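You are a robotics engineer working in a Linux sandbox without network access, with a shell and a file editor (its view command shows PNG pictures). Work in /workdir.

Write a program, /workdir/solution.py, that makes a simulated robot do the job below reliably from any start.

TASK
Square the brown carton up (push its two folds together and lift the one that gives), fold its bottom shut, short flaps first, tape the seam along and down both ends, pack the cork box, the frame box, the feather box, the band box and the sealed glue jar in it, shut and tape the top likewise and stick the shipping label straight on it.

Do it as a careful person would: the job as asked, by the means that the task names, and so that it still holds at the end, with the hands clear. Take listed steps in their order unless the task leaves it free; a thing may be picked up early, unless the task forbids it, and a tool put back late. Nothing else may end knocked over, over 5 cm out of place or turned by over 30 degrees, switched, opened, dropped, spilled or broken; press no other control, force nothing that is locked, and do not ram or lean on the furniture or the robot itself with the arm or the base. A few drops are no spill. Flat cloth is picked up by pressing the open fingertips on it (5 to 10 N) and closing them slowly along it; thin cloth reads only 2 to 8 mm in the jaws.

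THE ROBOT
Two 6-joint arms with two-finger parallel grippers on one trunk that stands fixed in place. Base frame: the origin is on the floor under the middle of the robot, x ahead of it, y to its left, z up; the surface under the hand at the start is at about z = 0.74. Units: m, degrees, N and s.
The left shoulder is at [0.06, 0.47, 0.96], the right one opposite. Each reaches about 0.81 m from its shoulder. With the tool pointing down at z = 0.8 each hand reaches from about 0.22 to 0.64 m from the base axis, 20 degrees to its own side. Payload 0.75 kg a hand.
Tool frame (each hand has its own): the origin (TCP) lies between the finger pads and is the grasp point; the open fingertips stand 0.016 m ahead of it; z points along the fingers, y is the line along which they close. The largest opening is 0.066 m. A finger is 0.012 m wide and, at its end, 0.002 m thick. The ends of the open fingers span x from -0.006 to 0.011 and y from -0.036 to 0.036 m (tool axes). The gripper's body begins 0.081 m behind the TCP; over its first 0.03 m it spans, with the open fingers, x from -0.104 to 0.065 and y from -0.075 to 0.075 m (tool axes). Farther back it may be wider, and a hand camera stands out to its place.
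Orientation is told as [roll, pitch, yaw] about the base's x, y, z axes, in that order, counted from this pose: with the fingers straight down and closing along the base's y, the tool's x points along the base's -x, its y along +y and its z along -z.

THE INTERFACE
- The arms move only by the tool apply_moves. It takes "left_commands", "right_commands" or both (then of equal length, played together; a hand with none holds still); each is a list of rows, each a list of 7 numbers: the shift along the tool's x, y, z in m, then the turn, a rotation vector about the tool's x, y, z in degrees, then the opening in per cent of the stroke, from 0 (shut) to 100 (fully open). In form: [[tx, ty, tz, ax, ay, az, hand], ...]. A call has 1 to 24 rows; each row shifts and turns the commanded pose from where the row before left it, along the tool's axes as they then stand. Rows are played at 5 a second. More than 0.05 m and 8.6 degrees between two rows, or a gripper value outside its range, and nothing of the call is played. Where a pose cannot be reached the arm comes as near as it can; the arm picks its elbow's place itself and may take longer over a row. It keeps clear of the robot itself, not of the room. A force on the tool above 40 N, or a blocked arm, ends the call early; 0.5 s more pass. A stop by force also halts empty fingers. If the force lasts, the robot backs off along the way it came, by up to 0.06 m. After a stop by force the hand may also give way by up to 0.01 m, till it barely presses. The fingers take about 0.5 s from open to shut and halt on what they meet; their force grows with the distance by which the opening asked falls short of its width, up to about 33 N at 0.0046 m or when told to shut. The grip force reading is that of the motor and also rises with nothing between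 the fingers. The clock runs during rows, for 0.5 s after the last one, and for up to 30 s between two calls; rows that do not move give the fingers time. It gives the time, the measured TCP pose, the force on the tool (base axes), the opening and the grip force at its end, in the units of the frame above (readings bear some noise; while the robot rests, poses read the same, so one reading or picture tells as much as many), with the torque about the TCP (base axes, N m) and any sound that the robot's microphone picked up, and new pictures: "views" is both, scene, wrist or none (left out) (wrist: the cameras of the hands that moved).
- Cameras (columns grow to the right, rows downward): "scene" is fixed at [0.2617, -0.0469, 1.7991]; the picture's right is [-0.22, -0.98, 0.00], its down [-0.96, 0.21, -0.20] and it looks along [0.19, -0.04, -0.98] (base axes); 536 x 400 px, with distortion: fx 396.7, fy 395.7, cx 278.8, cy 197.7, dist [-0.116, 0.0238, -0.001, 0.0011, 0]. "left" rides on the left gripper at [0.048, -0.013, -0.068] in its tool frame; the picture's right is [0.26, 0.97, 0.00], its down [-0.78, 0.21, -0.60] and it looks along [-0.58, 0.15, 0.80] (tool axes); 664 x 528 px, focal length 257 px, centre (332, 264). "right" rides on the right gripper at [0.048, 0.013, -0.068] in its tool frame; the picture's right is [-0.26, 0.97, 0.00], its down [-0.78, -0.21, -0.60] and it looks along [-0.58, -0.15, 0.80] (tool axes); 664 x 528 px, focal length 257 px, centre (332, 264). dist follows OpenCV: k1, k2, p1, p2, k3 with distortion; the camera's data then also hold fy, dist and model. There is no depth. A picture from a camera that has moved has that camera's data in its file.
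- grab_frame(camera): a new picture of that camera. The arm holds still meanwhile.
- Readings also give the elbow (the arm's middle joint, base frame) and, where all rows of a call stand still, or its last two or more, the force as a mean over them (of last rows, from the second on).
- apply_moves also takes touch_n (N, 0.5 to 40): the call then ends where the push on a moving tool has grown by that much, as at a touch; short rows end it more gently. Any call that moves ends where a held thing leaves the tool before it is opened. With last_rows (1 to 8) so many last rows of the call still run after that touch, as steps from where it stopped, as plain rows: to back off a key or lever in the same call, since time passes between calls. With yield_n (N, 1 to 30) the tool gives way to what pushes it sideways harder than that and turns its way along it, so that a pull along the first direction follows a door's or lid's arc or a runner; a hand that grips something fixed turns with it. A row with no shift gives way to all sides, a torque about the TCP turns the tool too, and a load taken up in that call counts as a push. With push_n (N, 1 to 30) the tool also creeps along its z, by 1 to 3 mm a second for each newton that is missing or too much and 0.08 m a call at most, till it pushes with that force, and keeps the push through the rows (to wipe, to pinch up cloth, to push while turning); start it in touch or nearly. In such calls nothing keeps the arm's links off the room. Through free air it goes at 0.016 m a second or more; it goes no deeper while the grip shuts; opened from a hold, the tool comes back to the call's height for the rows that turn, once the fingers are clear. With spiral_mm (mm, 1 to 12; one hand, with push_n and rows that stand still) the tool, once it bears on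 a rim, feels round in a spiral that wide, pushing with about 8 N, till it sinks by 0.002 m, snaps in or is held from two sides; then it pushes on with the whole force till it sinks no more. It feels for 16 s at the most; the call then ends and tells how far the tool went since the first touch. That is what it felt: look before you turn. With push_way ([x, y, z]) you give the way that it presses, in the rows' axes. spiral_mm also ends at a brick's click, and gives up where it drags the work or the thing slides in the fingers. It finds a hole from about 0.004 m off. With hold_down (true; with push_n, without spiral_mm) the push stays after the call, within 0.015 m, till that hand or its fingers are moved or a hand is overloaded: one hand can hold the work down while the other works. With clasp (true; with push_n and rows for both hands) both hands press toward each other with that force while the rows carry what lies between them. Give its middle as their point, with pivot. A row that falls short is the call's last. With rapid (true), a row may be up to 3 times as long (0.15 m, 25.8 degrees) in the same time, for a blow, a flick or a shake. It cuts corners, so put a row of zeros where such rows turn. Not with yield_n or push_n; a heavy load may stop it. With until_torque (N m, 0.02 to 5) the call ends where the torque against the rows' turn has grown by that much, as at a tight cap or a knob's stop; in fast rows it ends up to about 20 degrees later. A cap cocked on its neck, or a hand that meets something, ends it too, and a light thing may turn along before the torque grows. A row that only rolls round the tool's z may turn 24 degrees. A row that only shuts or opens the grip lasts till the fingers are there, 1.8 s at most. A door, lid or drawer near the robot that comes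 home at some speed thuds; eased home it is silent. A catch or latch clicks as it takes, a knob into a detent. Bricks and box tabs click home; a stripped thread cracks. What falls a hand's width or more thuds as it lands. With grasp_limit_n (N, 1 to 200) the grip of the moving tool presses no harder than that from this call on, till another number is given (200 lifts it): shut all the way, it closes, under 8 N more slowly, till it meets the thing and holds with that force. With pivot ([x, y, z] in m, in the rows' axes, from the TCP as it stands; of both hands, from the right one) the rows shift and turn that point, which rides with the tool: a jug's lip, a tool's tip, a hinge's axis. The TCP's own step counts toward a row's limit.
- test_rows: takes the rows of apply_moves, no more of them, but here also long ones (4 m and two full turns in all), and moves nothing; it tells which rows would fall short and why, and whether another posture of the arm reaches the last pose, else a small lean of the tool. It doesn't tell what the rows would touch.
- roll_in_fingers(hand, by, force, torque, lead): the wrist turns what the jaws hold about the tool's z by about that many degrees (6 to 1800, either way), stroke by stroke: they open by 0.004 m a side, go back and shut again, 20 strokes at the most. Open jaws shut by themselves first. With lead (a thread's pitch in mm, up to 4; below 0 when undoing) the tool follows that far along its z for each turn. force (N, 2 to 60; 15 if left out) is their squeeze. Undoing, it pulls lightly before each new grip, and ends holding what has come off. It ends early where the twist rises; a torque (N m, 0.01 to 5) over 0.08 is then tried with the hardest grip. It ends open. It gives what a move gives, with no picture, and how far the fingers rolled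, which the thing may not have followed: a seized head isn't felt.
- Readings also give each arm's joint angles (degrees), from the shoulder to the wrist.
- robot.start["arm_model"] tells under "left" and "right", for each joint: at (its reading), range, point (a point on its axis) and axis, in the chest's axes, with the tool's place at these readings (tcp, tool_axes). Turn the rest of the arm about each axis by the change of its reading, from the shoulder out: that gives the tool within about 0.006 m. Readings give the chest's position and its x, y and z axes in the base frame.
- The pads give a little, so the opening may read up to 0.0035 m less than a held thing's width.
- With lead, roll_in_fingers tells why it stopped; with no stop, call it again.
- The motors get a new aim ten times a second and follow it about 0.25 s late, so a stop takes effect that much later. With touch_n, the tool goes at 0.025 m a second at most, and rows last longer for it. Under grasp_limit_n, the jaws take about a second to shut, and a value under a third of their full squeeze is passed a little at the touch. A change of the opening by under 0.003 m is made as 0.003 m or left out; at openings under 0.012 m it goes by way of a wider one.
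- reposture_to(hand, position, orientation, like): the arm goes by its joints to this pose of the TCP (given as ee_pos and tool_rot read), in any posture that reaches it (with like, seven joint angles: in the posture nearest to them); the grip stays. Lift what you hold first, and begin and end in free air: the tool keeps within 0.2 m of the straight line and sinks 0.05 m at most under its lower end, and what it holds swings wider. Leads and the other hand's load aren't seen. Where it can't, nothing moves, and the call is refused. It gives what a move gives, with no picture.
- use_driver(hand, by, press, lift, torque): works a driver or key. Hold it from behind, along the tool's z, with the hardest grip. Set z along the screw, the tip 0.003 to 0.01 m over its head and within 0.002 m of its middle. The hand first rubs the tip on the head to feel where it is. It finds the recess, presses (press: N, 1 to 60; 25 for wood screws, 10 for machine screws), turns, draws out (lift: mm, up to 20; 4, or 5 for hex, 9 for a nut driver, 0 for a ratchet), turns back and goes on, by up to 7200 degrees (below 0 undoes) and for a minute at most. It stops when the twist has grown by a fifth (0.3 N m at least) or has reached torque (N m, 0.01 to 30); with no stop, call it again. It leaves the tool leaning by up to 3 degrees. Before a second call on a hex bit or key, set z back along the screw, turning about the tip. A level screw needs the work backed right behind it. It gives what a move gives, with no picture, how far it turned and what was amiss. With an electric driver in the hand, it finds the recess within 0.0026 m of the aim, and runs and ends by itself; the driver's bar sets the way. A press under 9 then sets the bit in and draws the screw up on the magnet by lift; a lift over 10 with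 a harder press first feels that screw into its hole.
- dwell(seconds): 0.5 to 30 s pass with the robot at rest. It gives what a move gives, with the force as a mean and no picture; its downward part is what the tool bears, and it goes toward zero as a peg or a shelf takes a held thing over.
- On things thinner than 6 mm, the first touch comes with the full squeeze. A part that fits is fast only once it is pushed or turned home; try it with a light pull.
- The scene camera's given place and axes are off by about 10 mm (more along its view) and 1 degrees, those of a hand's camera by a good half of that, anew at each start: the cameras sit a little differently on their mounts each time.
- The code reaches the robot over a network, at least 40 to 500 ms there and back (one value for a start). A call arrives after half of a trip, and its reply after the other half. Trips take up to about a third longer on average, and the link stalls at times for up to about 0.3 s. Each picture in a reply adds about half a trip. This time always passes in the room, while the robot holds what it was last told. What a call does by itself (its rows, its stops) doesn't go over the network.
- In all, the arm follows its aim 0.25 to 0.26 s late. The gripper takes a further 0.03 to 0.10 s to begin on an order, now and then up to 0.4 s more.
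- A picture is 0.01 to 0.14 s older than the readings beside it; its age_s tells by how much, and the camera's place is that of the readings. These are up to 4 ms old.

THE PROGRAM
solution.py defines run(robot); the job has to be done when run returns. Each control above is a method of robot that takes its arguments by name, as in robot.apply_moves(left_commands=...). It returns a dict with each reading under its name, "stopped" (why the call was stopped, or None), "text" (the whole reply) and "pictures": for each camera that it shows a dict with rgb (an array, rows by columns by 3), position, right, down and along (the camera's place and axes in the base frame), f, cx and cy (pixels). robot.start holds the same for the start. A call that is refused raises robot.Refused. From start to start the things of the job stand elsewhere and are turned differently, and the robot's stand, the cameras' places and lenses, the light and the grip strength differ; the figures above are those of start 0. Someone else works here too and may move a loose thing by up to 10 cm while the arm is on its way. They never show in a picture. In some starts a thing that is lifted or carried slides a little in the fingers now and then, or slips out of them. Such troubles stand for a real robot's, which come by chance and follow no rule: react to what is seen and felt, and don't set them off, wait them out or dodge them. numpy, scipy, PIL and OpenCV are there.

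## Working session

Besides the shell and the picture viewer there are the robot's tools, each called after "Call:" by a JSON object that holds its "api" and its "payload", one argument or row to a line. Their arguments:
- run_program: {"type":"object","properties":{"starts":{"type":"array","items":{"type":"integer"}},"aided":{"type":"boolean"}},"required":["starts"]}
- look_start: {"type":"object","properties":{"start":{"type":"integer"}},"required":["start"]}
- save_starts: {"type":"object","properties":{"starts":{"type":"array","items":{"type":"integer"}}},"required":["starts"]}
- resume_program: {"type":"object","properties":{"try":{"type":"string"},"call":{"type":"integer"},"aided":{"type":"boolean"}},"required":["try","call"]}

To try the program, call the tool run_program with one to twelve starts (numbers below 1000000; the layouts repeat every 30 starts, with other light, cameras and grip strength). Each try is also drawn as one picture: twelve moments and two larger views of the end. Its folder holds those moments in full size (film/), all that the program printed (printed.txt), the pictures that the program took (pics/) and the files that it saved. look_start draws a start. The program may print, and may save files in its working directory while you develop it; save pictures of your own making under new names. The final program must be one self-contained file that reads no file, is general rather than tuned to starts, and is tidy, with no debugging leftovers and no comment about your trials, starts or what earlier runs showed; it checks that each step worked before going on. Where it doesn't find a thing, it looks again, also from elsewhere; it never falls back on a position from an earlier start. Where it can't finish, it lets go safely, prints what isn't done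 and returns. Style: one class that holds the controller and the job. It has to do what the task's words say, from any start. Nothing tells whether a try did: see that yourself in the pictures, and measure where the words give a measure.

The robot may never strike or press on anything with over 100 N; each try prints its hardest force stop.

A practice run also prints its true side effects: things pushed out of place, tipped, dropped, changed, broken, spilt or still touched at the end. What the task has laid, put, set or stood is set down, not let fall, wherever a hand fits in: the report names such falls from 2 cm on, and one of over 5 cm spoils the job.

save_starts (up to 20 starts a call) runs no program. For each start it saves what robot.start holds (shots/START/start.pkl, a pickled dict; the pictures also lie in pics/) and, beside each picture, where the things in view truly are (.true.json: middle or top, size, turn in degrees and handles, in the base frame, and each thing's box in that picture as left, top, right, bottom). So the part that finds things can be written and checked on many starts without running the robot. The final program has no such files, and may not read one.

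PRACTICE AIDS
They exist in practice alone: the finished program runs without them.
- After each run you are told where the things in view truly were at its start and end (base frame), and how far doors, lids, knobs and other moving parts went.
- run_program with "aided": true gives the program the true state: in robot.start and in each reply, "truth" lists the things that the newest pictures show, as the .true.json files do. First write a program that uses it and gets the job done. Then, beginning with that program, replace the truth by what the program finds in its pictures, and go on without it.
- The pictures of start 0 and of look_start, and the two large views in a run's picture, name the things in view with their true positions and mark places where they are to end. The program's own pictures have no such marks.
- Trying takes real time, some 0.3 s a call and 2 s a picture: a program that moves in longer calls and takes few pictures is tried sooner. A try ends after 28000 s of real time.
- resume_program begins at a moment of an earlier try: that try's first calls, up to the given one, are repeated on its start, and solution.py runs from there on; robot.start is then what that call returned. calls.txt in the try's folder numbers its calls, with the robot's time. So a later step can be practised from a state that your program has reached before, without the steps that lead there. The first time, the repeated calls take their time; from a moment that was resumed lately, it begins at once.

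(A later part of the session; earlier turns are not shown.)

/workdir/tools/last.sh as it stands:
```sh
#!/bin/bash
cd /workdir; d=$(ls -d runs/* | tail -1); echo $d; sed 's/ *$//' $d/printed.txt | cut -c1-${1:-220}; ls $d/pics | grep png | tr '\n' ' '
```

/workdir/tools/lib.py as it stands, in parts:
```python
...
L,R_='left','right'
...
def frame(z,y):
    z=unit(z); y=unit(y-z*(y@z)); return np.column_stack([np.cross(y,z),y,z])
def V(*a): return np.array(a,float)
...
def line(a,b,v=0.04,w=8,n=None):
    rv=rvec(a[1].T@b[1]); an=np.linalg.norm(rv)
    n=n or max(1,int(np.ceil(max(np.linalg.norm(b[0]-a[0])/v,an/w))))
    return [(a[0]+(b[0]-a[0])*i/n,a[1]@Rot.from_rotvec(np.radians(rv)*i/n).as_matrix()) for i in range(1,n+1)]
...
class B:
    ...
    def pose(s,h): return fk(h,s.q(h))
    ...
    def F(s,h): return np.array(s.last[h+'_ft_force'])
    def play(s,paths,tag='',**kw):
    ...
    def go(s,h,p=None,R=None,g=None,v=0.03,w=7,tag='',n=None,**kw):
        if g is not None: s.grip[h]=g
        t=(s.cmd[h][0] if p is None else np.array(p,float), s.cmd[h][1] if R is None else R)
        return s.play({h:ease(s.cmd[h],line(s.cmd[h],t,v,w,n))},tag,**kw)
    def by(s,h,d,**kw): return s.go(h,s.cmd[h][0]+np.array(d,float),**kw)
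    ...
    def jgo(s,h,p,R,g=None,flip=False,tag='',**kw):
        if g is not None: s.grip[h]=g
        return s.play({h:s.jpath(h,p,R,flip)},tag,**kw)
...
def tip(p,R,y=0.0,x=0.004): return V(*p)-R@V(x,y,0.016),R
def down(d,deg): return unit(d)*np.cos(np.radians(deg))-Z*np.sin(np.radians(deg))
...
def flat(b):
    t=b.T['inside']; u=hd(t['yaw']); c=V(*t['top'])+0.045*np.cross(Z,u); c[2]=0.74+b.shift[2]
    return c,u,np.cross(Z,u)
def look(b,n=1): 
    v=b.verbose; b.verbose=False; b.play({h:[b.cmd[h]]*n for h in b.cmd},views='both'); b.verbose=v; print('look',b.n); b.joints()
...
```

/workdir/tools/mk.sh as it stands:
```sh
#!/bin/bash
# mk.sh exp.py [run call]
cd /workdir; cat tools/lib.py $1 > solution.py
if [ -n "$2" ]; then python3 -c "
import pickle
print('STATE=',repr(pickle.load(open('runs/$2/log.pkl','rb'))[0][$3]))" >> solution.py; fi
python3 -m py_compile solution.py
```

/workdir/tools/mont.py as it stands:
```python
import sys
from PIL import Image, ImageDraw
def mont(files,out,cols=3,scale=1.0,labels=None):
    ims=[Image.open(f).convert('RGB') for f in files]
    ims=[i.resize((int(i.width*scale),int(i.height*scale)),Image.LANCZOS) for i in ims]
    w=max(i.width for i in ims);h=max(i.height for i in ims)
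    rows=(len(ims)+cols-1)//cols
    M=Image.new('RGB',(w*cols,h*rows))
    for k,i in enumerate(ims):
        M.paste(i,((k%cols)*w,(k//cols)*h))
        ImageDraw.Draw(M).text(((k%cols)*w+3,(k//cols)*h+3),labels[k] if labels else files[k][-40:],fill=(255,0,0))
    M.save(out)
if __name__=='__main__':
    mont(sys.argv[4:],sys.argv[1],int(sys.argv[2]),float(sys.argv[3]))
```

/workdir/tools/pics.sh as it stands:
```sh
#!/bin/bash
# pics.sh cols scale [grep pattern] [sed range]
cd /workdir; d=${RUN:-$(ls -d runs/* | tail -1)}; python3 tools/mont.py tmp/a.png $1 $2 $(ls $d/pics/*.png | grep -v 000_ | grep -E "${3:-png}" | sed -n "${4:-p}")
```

```bash
cd /workdir && cat > exp/e7.py <<'E'
def main(b):
    b.verbose=False
    first=True
    for zl,zr,tl,tr in ((0.003,0.009,60,72),(0.001,0.003,60,72),(0.005,0.011,60,72),(0.003,0.007,50,68)):
        c,u,n=flat(b)
        fl=c-0.105*u; fr=c+0.256*u
        Rl=frame(down(u,tl),n); Rr=frame(down(-u,tr),-n)
        b.jgo(L,*tip(fl-0.01*u+0.04*Z,Rl),g=100); b.go(L,*tip(fl-0.008*u+zl*Z,Rl,x=0.0),v=0.01)
        b.jgo(R_,*tip(fr+0.01*u+0.05*Z,Rr),g=100); b.go(R_,*tip(fr+0.008*u+zr*Z,Rr,x=0.0),v=0.01)
        def step(du,dz=0):
            b.play({L:line(b.cmd[L],(b.cmd[L][0]+du*u,Rl),n=3),R_:line(b.cmd[R_],(b.cmd[R_][0]-du*u+dz*Z,Rr),n=3)})
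            tp=lambda h:(b.pose(h)[0]+b.pose(h)[1]@V(0,0,0.016))
            print(b.n,'F %.0f %.0f'%(b.F(L)@u,b.F(R_)@u),'z %.1f %.1f'%(tp(L)[2]*1e3-742,tp(R_)[2]*1e3-742),'d %.1f'%((tp(R_)-tp(L))@u*1e3),'ang',b.T['left wall']['now'],b.T['inside']['top'][2])
        step(0.01)
        if first: look(b); first=False
        for i in range(3): step(0.01)
        step(0,0.004);step(0,0.004);step(0,0.01);step(0,-0.018);step(-0.04)
        b.by(L,0.03*Z); b.by(R_,0.03*Z); print()
E
tools/mk.sh exp/e7.py
```

```text
(no output)
```

Call:
{"api": "run_program", "payload": {
  "starts": [0],
  "aided": true
}}

```text
start 0: the program ran to its end; ended at 16 s after 8 calls; force stops 1, the hardest at 40 N; side effects: order carton back is still touched; order carton left is still touched; picture: runs/014_start0/film.png
truly, at the start (base frame, m): brown carton middle [0.39, -0.174, 0.742], turned -68.0 degrees; cork box middle [0.325, 0.031, 0.753], turned 174.0 degrees; brown carton inside top [0.348, -0.191, 0.818], turned -68.0 degrees; frame box middle [0.448, 0.032, 0.76], turned 171.0 degrees; feather box middle [0.336, 0.216, 0.755], turned 150.0 degrees; band box middle [0.481, 0.24, 0.754], turned 179.0 degrees; sealed glue jar middle [0.467, 0.149, 0.759], turned -27.0 degrees; shipping label middle [0.568, 0.125, 0.815], turned -110.0 degrees; brown carton left bottom flap middle [0.3, -0.178, 0.748], turned to 0.0 degrees (shut 90.0, open 0.0); brown carton left wall middle [0.378, -0.146, 0.748], turned to 2.0 degrees (shut 90.0, open 0.0); brown carton front bottom flap middle [0.307, -0.208, 0.742], turned to 0.0 degrees (shut 90.0, open 0.0); brown carton left top flap middle [0.457, -0.115, 0.748], turned to 0.0 degrees (shut 90.0, open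 0.0); brown carton front top flap middle [0.472, -0.141, 0.742], turned to 0.0 degrees (shut 90.0, open 0.0); brown carton back bottom flap middle [0.363, -0.347, 0.751], turned to 0.0 degrees (shut 90.0, open 0.0); brown carton back wall middle [0.446, -0.313, 0.751], turned to 178.0 degrees (shut 90.0, open 0.0); label feeder middle [0.593, 0.116, 0.777], turned -110.0 degrees
truly, at the end (base frame, m): brown carton middle [0.394, -0.181, 0.742], turned -67.0 degrees; cork box middle [0.325, 0.031, 0.753], turned 174.0 degrees; brown carton inside top [0.353, -0.199, 0.819], turned -67.0 degrees; frame box middle [0.448, 0.032, 0.76], turned 171.0 degrees; feather box middle [0.336, 0.216, 0.755], turned 150.0 degrees; band box middle [0.481, 0.24, 0.754], turned 179.0 degrees; sealed glue jar middle [0.467, 0.149, 0.759], turned -27.0 degrees; shipping label middle [0.568, 0.125, 0.815], turned -110.0 degrees; brown carton left wall middle [0.383, -0.154, 0.748], turned to 2.0 degrees (shut 90.0, open 0.0); red tape gun middle [0.476, -0.519, 0.769], turned 13.0 degrees; brown carton back wall middle [0.452, -0.32, 0.751], turned to 178.0 degrees (shut 90.0, open 0.0); brown carton left top flap middle [0.461, -0.121, 0.748], turned to 0.0 degrees (shut 90.0, open 0.0); brown carton left bottom flap middle [0.304, -0.186, 0.748], turned to 0.0 degrees (shut 90.0, open 0.0); brown carton front top flap middle [0.476, -0.147, 0.742], turned to 0.0 degrees (shut 90.0, open 0.0); brown carton back bottom flap middle [0.37, -0.354, 0.751], turned to 0.0 degrees (shut 90.0, open 0.0); brown carton front bottom flap middle [0.312, -0.216, 0.742], turned to 0.0 degrees (shut 90.0, open 0.0)
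truly, parts that move: brown carton left bottom flap turns from 90 (shut) to 0 (open) degrees: 0 at the start, 0 to 0 on the way, 0 at the end; brown carton left wall turns from 90 (shut) to 0 (open) degrees: 2 at the start, 2 to 2 on the way, 2 at the end; brown carton front bottom flap turns from 90 (shut) to 0 (open) degrees: 0 at the start, 0 to 0 on the way, 0 at the end; brown carton left top flap turns from 90 (shut) to 0 (open) degrees: 0 at the start, 0 to 0 on the way, 0 at the end; brown carton front top flap turns from 90 (shut) to 0 (open) degrees: 0 at the start, 0 to 0 on the way, 0 at the end; brown carton back bottom flap turns from 90 (shut) to 0 (open) degrees: 0 at the start, 0 to 0 on the way, 0 at the end; brown carton back wall turns from 90 (shut) to 0 (open) degrees: 178 at the start, 178 to 178 on the way, 178 at the end; brown carton back top flap turns from 90 (shut) to 0 (open) degrees: 0 at the start, 0 to 0 on the way, 0 at the end
```

```bash
cd /workdir && tools/last.sh 230; tools/pics.sh 2 1 'left|right'
```

```text
runs/014_start0
5 F -18 10 z 4.5 7.6 d 362.8 ang 2.0 0.82
look 6
   J bw=178 lw=2 insid 355,-195,820 y-67 t
7 F -30 18 z 6.1 9.1 d 359.5 ang 2.0 0.82
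ERR RuntimeError('STOP stopped in row 3 (left hand): the force on the tool passed its limit at 40 N (the readings are from after the stop); the commanded pose is now the measured one') [158, 210, 205, 119]

000_left.png 000_right.png 000_scene.png 007_left.png 007_right.png 007_scene.png 
```

View /workdir/tmp/a.png

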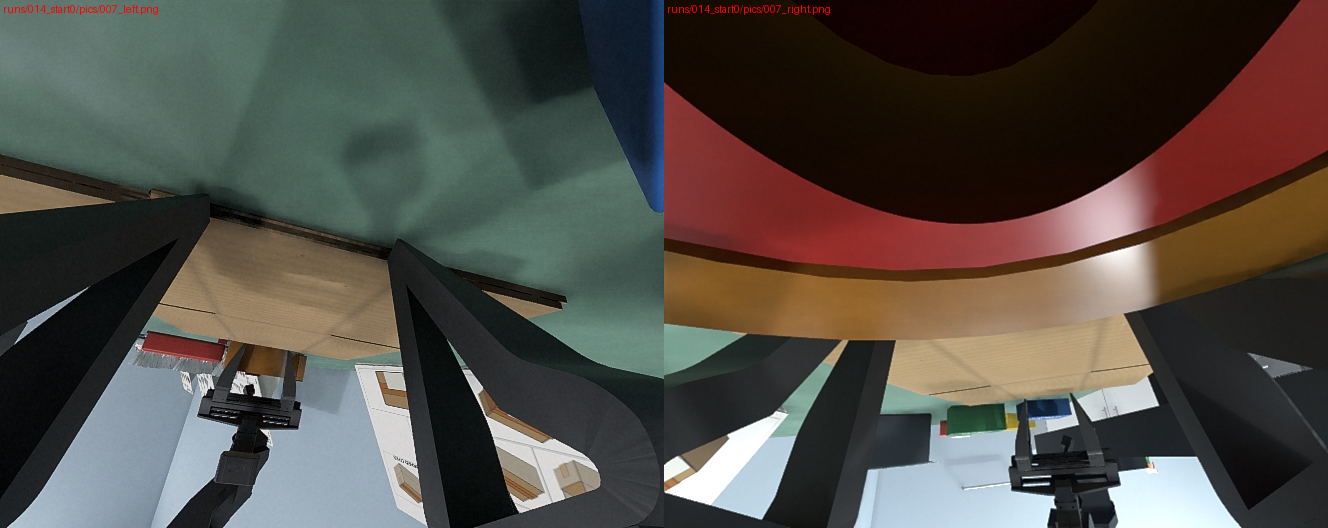

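```bash
cd /workdir && ls . exp tools runs && cat tools/lib.py
```

```text
.:
__pycache__
exp
pics
runs
shots
solution.py
start0
tmp
tools

exp:
e1.py
e2.py
e3.py
e4.py
e5.py
e6.py
e7.py

runs:
002_start0
004_start0
005_start0
006_start0
006_start10
006_start7
007_start0
008_start0
009_start0
010_start0
011_start0
012_start0
013_start0
014_start0

tools:
ba.py
base0.py
cam0.py
kfit.py
last.sh
lib.py
mk.sh
mont.py
pics.sh
import json, pickle
import numpy as np
from scipy.spatial.transform import Rotation as Rot
from PIL import Image
np.set_printoptions(precision=4, suppress=True, linewidth=220)
R0=np.diag([-1.,1,-1])
RT=np.array([[0,0,1.],[0,1,0],[-1,0,0]])
Z=np.array([0,0,1.]); X=np.array([1.,0,0]); Y=np.array([0,1.,0])
L,R_='left','right'
def rpy(*r): return Rot.from_euler('xyz',np.ravel(r),degrees=True).as_matrix()@R0
def to_rpy(R): return Rot.from_matrix(R@R0).as_euler('xyz',degrees=True)
def unit(v):
    v=np.asarray(v,float); return v/np.linalg.norm(v)
def rot(axis,deg):
    a=unit(axis); t=np.radians(deg); K=np.array([[0,-a[2],a[1]],[a[2],0,-a[0]],[-a[1],a[0],0]])
    return np.eye(3)+np.sin(t)*K+(1-np.cos(t))*K@K
def rvec(R): return np.degrees(Rot.from_matrix(R).as_rotvec())
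def hd(deg): return np.array([np.cos(np.radians(deg)),np.sin(np.radians(deg)),0])
def frame(z,y):
    z=unit(z); y=unit(y-z*(y@z)); return np.column_stack([np.cross(y,z),y,z])
def V(*a): return np.array(a,float)
LIM=np.array([[-175,175],[-104,70],[2,178],[-175,175],[-105,126],[-175,175]],float)
UP,FO,TO,OFF=0.30585,0.3,0.1997,11.228
def shoulder(h): return V(0.06,0.47 if h==L else -0.47,0.96)
def fk(h,q,full=False):
    s=-1 if h==L else 1
    A=rot(Z,s*q[0]); e=shoulder(h)+A@rot(Y,q[1]+OFF)@Z*UP
    B=A@rot(Y,q[1]+q[2]-90); w=e+B@X*FO
    R=B@rot(X,s*q[3])@rot(Y,q[4])@rot(X,s*q[5])@RT
    p=w+R[:,2]*TO
    return (p,R,e,w) if full else (p,R)
def ik_all(h,p,R):
    s=-1 if h==L else 1
    d=p-R[:,2]*TO-shoulder(h); r=np.hypot(d[0],d[1]); D=np.linalg.norm(d)
    c=(UP**2+FO**2-D*D)/(2*UP*FO)
    if abs(c)>=1: return []
    psi=np.degrees(np.arctan2(d[1],d[0]))
    a=np.degrees(np.arctan2(r,d[2])-np.arccos((UP**2+D*D-FO**2)/(2*UP*D)))
    q2=a-OFF; q3=180-np.degrees(np.arccos(c))+OFF
    M=(rot(Z,psi)@rot(Y,q2+q3-90)).T@R@RT.T
    out=[]
    for k in (1,-1):
        q5=k*np.degrees(np.arccos(np.clip(M[0,0],-1,1)))
        q4=np.degrees(np.arctan2(k*M[1,0],-k*M[2,0])); q6=np.degrees(np.arctan2(k*M[0,1],k*M[0,2]))
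        out.append(V(s*psi,q2,q3,s*q4,q5,s*q6))
    return out
def margin(q): return min((q-LIM[:,0]).min(),(LIM[:,1]-q).min())
def ik(h,p,R,near):
    c=[]
    for q in ik_all(h,p,R):
        for i in (3,5): q[i]+=360*np.round((near[i]-q[i])/360)
        c.append(q)
    return min(c,key=lambda q:np.abs(q-near).sum()) if c else None
def line(a,b,v=0.04,w=8,n=None):
    rv=rvec(a[1].T@b[1]); an=np.linalg.norm(rv)
    n=n or max(1,int(np.ceil(max(np.linalg.norm(b[0]-a[0])/v,an/w))))
    return [(a[0]+(b[0]-a[0])*i/n,a[1]@Rot.from_rotvec(np.radians(rv)*i/n).as_matrix()) for i in range(1,n+1)]
OFFS={0:{L:V(0.03,-0.12,0.11,0.8,-1.84,-3.85),R_:V(-0.79,-0.02,-0.75,1.28,0.96,-1.07)},
 7:{L:V(0.16,-0.16,0.06,-0.17,1.08,1.14),R_:V(0.13,-0.47,0.1,-0.7,1.33,1.65)},
 10:{L:V(0.78,0.33,0.07,-2.01,-1.52,-1.77),R_:V(0.34,0.52,-0.07,-1.44,-0.54,1.57)}}
DB=V(0.15,1.0,0.42,0.2,0.3,0.25)
def sag(h,q):
    p,R,e,w=fk(h,q,True); r=np.hypot(*((w+p)/2-shoulder(h))[:2])
    return V(-0.14,0.95*r,-0.04,0.4,0.1,-0.15)
class B:
    def __init__(s,robot,start=0,state=None):
        s.r=robot; s.last=robot.start; s.T={}; s.n=0; s.verbose=True; s.off=OFFS[start]; s.shift={0:V(.0047,-.0027,.002),7:V(-.0032,-.0012,.001),10:V(.0019,.0008,-.004)}[start]; s.log={}; s.hist=[]
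        s.raw={h:s.rawpose(h) for h in (L,R_)}
        s.qc={h:s.q(h) for h in (L,R_)}; s.dir={h:np.zeros(6) for h in (L,R_)}
        s.cmd={h:s.pose(h) for h in (L,R_)}
        s.grip={h:100. for h in (L,R_)}
        if state: s.__dict__.update(pickle.loads(state))
        s.take(robot.start)
    def sync(s):
        for h in (L,R_):
            s.take(s.r.reposture_to(hand=h,position=list(map(float,s.raw[h][0])),orientation=list(map(float,to_rpy(s.raw[h][1]))),like=s.last[h+'_joint angles'])); s.mark()
    def save(s): pickle.dump((s.log,s.hist),open('log.pkl','wb'))
    def mark(s):
        s.n+=1; s.log[s.n]=pickle.dumps({k:v for k,v in s.__dict__.items() if k not in('r','last','log','hist')})
    def take(s,r):
        if 'time_s' in r: s.last=r
        for t in r.get('truth') or []:
            t['t']=s.last['time_s']
            for k in ('centre','top','pivot','handles'):
                if k in t: t[k]=(np.array(t[k])+s.shift).round(4).tolist()
            s.T[t['name'].replace('brown carton ','')]=t
    def rawpose(s,h): return np.array(s.last[h+'_ee_pos'],float), rpy(s.last[h+'_tool_rot'])
    def pose(s,h): return fk(h,s.q(h))
    def q(s,h): return np.delete(np.array(s.last[h+'_joint angles'],float),2)+s.off[h]
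    def F(s,h): return np.array(s.last[h+'_ft_force'])
    def play(s,paths,tag='',**kw):
        n=max(len(p) for p in paths.values()); views=kw.pop('views',None)
        steps=[]; prev=dict(s.raw); qc=dict(s.qc); dr=dict(s.dir); gr=dict(s.grip)
        for k in range(n):
            st={}
            for h,P in paths.items():
                t=P[min(k,len(P)-1)]; q=ik(h,t[0],t[1],qc[h])
                if q is None or margin(q)<1.5: raise RuntimeError(f'unreachable {tag} {h} row {k} {t[0]} {q}')
                dr[h]=np.clip(dr[h]+(q-qc[h])/0.15,-1,1); qc[h]=q
                if len(t)>2: gr[h]=t[2]
                st[h]=fk(h,q-s.off[h]+DB*dr[h]-sag(h,q))
            m=max(len(line(prev[h],st[h],0.049,8.5)) for h in st)
            for j in range(m):
                steps.append({h:(line(prev[h],st[h],n=m)[j],paths[h][min(k,len(paths[h])-1)][:2],qc[h],dr[h],gr[h]) for h in st})
            prev.update(st)
        for i in range(0,len(steps),24):
            args={h+'_commands':[] for h in paths}
            for st in steps[i:i+24]:
                for h,(t,c,q,d,g) in st.items():
                    p0,Ra=s.raw[h]; args[h+'_commands'].append([*map(float,Ra.T@(t[0]-p0)),*map(float,rvec(Ra.T@t[1])),float(g)])
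                    s.raw[h],s.cmd[h],s.qc[h],s.dir[h],s.grip[h]=t,c,q,d,g
            if views and i+24>=len(steps): args['views']=views
            s.take(s.r.apply_moves(**args,**kw)); s.mark()
            s.hist.append((s.n,tag,{k:v for k,v in s.last.items() if k!='pictures'},dict(s.cmd)))
            for k,v in s.last.items():
                if 'sound' in k or 'heard' in k: print('SOUND',k,v)
            if s.last['stopped']: break
        for h in paths: s.show(h,tag)
        if s.last['stopped']: raise RuntimeError('STOP '+s.last['stopped'])
        return s.last
    def show(s,h,tag=''):
        if not s.verbose: return
        pm,Rm=s.pose(h); p,R=s.cmd[h]; f=lambda v,n=0:','.join(f'{x:.{n}f}' for x in v)
        print(f"#{s.n} {tag} {h[0]} p {f(pm*1e3)} e {f((pm-p)*1e3)} r {f(rvec(Rm@R.T),1)} F {f(s.F(h))} g {s.last[h+'_grip_width']*1e3:.1f} q {f(s.q(h))}")
    def go(s,h,p=None,R=None,g=None,v=0.03,w=7,tag='',n=None,**kw):
        if g is not None: s.grip[h]=g
        t=(s.cmd[h][0] if p is None else np.array(p,float), s.cmd[h][1] if R is None else R)
        return s.play({h:ease(s.cmd[h],line(s.cmd[h],t,v,w,n))},tag,**kw)
    def by(s,h,d,**kw): return s.go(h,s.cmd[h][0]+np.array(d,float),**kw)
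    def jpath(s,h,p,R,flip=None):
        q0=s.qc[h]
        c=[q for q in ik_all(h,np.array(p,float),R) if margin(q)>1.5 and (flip is None or (q[4]<0)==flip)]
        if not c: raise RuntimeError(f'no ik {h} {p} {ik_all(h,np.array(p,float),R)}')
        q1=min(c,key=lambda q:np.abs(q-q0).sum())
        for n in range(1,200):
            P=[fk(h,q0+(q1-q0)*i/n) for i in range(n+1)]
            if np.abs(q1-q0).max()/n<12 and all(np.linalg.norm(a[0]-b[0])<0.04 and np.linalg.norm(rvec(a[1].T@b[1]))<8 for a,b in zip(P,P[1:])): return ease(P[0],P[1:])
    def jgo(s,h,p,R,g=None,flip=False,tag='',**kw):
        if g is not None: s.grip[h]=g
        return s.play({h:s.jpath(h,p,R,flip)},tag,**kw)
    def hold(s,h,g=None,n=3,**kw):
        if g is not None: s.grip[h]=g
        return s.play({h:[s.cmd[h]]*n},**kw)
    def pic(s,cam):
        r=s.r.grab_frame(camera=cam); s.take(r); s.mark()
        return r
    def joints(s):
        T={k:t for k,t in s.T.items() if t['t']==s.last['time_s']}
        f=lambda v:','.join('%.0f'%(x*1e3) for x in v)
        print('   J',' '.join(''.join(w[0] for w in k.split())+'=%.0f'%t['now'] for k,t in sorted(T.items()) if abs(t.get('now',0))>0.6), *[f"{k[:5]} {f(t.get('centre',t.get('top')))} y{t['yaw']:.0f} t{t.get('tilt','')}" for k,t in T.items() if k in(globals().get('WATCH') or ('inside',))])
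def ease(a,P):
    """split the last step so that the hand slows down"""
    a=P[-2] if len(P)>1 else a; b=P[-1]
    if np.linalg.norm(b[0]-a[0])<0.008 and np.linalg.norm(rvec(a[1].T@b[1]))<2: return P
    m=line(a,b,n=20); return P[:-1]+[m[11],m[17],b]
def run(robot):
    b=B(robot,globals().get('START',0),globals().get('STATE'))
    try: main(b)
    except Exception as e:
        import traceback; print('ERR',repr(e)[:300],[f.lineno for f in traceback.extract_tb(e.__traceback__)])
    b.save(); print(' '*2500)
MP={L:V(0.0479,-0.0124,-0.0686),R_:V(0.0477,0.012,-0.0676)}
def _m(r,d,a):
    U,_,Vt=np.linalg.svd(np.column_stack([r,d,a])); return U@Vt
MR={L:_m([0.256,0.967,0],[-0.776,0.206,-0.597],[-0.577,0.153,0.802]),R_:_m([-0.256,0.967,0],[-0.776,-0.206,-0.597],[-0.577,-0.153,0.802])}
def view_pose(h,cam,tg,q0,pix=(0,-0.35),zmin=0.83):
    """best reachable tool pose with camera at cam and target at normalized pixel pix"""
    best=None; a=unit(V(*tg)-V(*cam)); r=unit(MR[h]@V(pix[0],pix[1],1))
    Rb=Rot.align_vectors([a],[r])[0].as_matrix()
    for k in range(0,360,15):
        R=rot(a,k)@Rb; p=V(*cam)-R@MP[h]
        pts=[p+R@V(*v) for v in [(0,.036,.016),(0,-.036,.016),(-.115,0,-.09),(.065,0,-.07),(0,.075,-.08),(0,-.075,-.08),(0,0,-.23)]]
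        if min(x[2] for x in pts)<zmin: continue
        for q in ik_all(h,p,R):
            if margin(q)>6 and abs(q[4])>15:
                c=np.abs(q-q0).sum()
                if best is None or c<best[0]: best=(c,p,R)
    return best and best[1:]
def tip(p,R,y=0.0,x=0.004): return V(*p)-R@V(x,y,0.016),R
def down(d,deg): return unit(d)*np.cos(np.radians(deg))-Z*np.sin(np.radians(deg))
def chain(a,way,v=0.01,w=4):
    P=[]
    for t in way: P+=line(a,t,v,w); a=t
    return P
def flat(b):
    t=b.T['inside']; u=hd(t['yaw']); c=V(*t['top'])+0.045*np.cross(Z,u); c[2]=0.74+b.shift[2]
    return c,u,np.cross(Z,u)
def look(b,n=1): 
    v=b.verbose; b.verbose=False; b.play({h:[b.cmd[h]]*n for h in b.cmd},views='both'); b.verbose=v; print('look',b.n); b.joints()
def jac(h,q):
    p,R=fk(h,q); J=np.zeros((6,6))
    for j in range(6):
        p1,R1=fk(h,q+0.01*np.eye(6)[j]); J[:,j]=np.r_[p1-p,np.radians(rvec(R1@R.T))]/np.radians(0.01)
    return J
```

```bash
cd /workdir && cat exp/e7.py && cat tools/mk.sh tools/last.sh tools/pics.sh && cat shots/0/pics/*scene.true.json | head -c 6000
```

```text
def main(b):
    b.verbose=False
    first=True
    for zl,zr,tl,tr in ((0.003,0.009,60,72),(0.001,0.003,60,72),(0.005,0.011,60,72),(0.003,0.007,50,68)):
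        c,u,n=flat(b)
        fl=c-0.105*u; fr=c+0.256*u
        Rl=frame(down(u,tl),n); Rr=frame(down(-u,tr),-n)
        b.jgo(L,*tip(fl-0.01*u+0.04*Z,Rl),g=100); b.go(L,*tip(fl-0.008*u+zl*Z,Rl,x=0.0),v=0.01)
        b.jgo(R_,*tip(fr+0.01*u+0.05*Z,Rr),g=100); b.go(R_,*tip(fr+0.008*u+zr*Z,Rr,x=0.0),v=0.01)
        def step(du,dz=0):
            b.play({L:line(b.cmd[L],(b.cmd[L][0]+du*u,Rl),n=3),R_:line(b.cmd[R_],(b.cmd[R_][0]-du*u+dz*Z,Rr),n=3)})
            tp=lambda h:(b.pose(h)[0]+b.pose(h)[1]@V(0,0,0.016))
            print(b.n,'F %.0f %.0f'%(b.F(L)@u,b.F(R_)@u),'z %.1f %.1f'%(tp(L)[2]*1e3-742,tp(R_)[2]*1e3-742),'d %.1f'%((tp(R_)-tp(L))@u*1e3),'ang',b.T['left wall']['now'],b.T['inside']['top'][2])
        step(0.01)
        if first: look(b); first=False
        for i in range(3): step(0.01)
        step(0,0.004);step(0,0.004);step(0,0.01);step(0,-0.018);step(-0.04)
        b.by(L,0.03*Z); b.by(R_,0.03*Z); print()
#!/bin/bash
# mk.sh exp.py [run call]
cd /workdir; cat tools/lib.py $1 > solution.py
if [ -n "$2" ]; then python3 -c "
import pickle
print('STATE=',repr(pickle.load(open('runs/$2/log.pkl','rb'))[0][$3]))" >> solution.py; fi
python3 -m py_compile solution.py
#!/bin/bash
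cd /workdir; d=$(ls -d runs/* | tail -1); echo $d; sed 's/ *$//' $d/printed.txt | cut -c1-${1:-220}; ls $d/pics | grep png | tr '\n' ' '
#!/bin/bash
# pics.sh cols scale [grep pattern] [sed range]
cd /workdir; d=${RUN:-$(ls -d runs/* | tail -1)}; python3 tools/mont.py tmp/a.png $1 $2 $(ls $d/pics/*.png | grep -v 000_ | grep -E "${3:-png}" | sed -n "${4:-p}")
{"time_s": 0.0, "things": [{"name": "brown carton", "centre": [0.39, -0.174, 0.742], "size": [0.21, 0.101, 0.004], "yaw": -68.0, "tilt": 0, "foot_top_z": [0.74, 0.743]}, {"name": "cork box", "centre": [0.325, 0.031, 0.753], "size": [0.084, 0.055, 0.027], "yaw": 174.0, "tilt": 0, "foot_top_z": [0.74, 0.767], "box": [230, 243, 255, 279]}, {"name": "brown carton inside", "top": [0.348, -0.191, 0.818], "size": [0.198, 0.138], "yaw": -68.0}, {"name": "frame box", "centre": [0.448, 0.032, 0.76], "size": [0.095, 0.042, 0.04], "yaw": 171.0, "tilt": 0, "foot_top_z": [0.74, 0.78], "box": [224, 197, 242, 234]}, {"name": "feather box", "centre": [0.336, 0.216, 0.755], "size": [0.09, 0.05, 0.03], "yaw": 150.0, "tilt": 0, "foot_top_z": [0.74, 0.77], "box": [160, 277, 183, 292]}, {"name": "band box", "centre": [0.481, 0.24, 0.754], "size": [0.06, 0.045, 0.029], "yaw": 179.0, "tilt": 0, "foot_top_z": [0.74, 0.769], "box": [144, 208, 164, 233]}, {"name": "sealed glue jar", "centre": [0.467, 0.149, 0.759], "size": [0.044, 0.044, 0.038], "yaw": -27.0, "tilt": 0, "foot_top_z": [0.74, 0.778], "box": [181, 209, 198, 227]}, {"name": "shipping label", "centre": [0.568, 0.125, 0.815], "size": [0.076, 0.114, 0.0], "yaw": -110.0, "tilt": 0, "foot_top_z": [0.814, 0.816], "box": [168, 152, 205, 199]}, {"name": "brown carton left bottom flap", "centre": [0.3, -0.178, 0.748], "handles": [[0.281, -0.212, 0.749]], "moves": "turns", "axis": [0.37, -0.93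, 0.03], "pivot": [0.335, -0.164, 0.748], "now": 0.0, "shut_open": [90.0, 0.0], "box": [292, 242, 346, 281]}, {"name": "brown carton left wall", "centre": [0.378, -0.146, 0.748], "moves": "turns", "axis": [-0.93, -0.37, 0.0], "pivot": [0.406, -0.216, 0.749], "now": 2.0, "shut_open": [90.0, 0.0], "box": [271, 203, 309, 258]}, {"name": "brown carton front bottom flap", "centre": [0.307, -0.208, 0.742], "handles": [[0.267, -0.187, 0.742]], "moves": "turns", "axis": [-0.37, 0.93, 0.0], "pivot": [0.343, -0.193, 0.742], "now": 0.0, "shut_open": [90.0, 0.0], "box": [293, 254, 346, 281]}, {"name": "brown carton left top flap", "centre": [0.457, -0.115, 0.748], "handles": [[0.485, -0.103, 0.748]], "moves": "turns", "axis": [-0.37, 0.93, -0.03], "pivot": [0.422, -0.129, 0.748], "now": 0.0, "shut_open": [90.0, 0.0], "box": [256, 179, 307, 228]}, {"name": "brown carton front top flap", "centre": [0.472, -0.141, 0.742], "handles": [[0.5, -0.13, 0.742]], "moves": "turns", "axis": [0.37, -0.93, 0.0], "pivot": [0.437, -0.155, 0.742], "now": 0.0, "shut_open": [90.0, 0.0], "box": [256, 178, 294, 217]}, {"name": "brown carton back bottom flap", "centre": [0.363, -0.347, 0.751], "handles": [[0.348, -0.389, 0.751]], "moves": "turns", "axis": [0.37, -0.93, 0.0], "pivot": [0.399, -0.332, 0.751], "now": 0.0, "shut_open": [90.0, 0.0], "box": [360, 185, 414, 230]}, {"name": "brown carton back wall", "centre": [0.446, -0.313, 0.751], "moves": "turns", "axis": [-0.93, -0.37, 0.0], "pivot": [0.485, -0.411, 0.749], "now": 178.0, "shut_open": [90.0, 0.0], "box": [322, 155, 399, 211]}, {"name": "label feeder", "centre": [0.593, 0.116, 0.777], "size": [0.12, 0.118, 0.075], "yaw": -110.0, "tilt": 0, "foot_top_z": [0.74, 0.815], "box": [163, 142, 219, 193]}]}
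```

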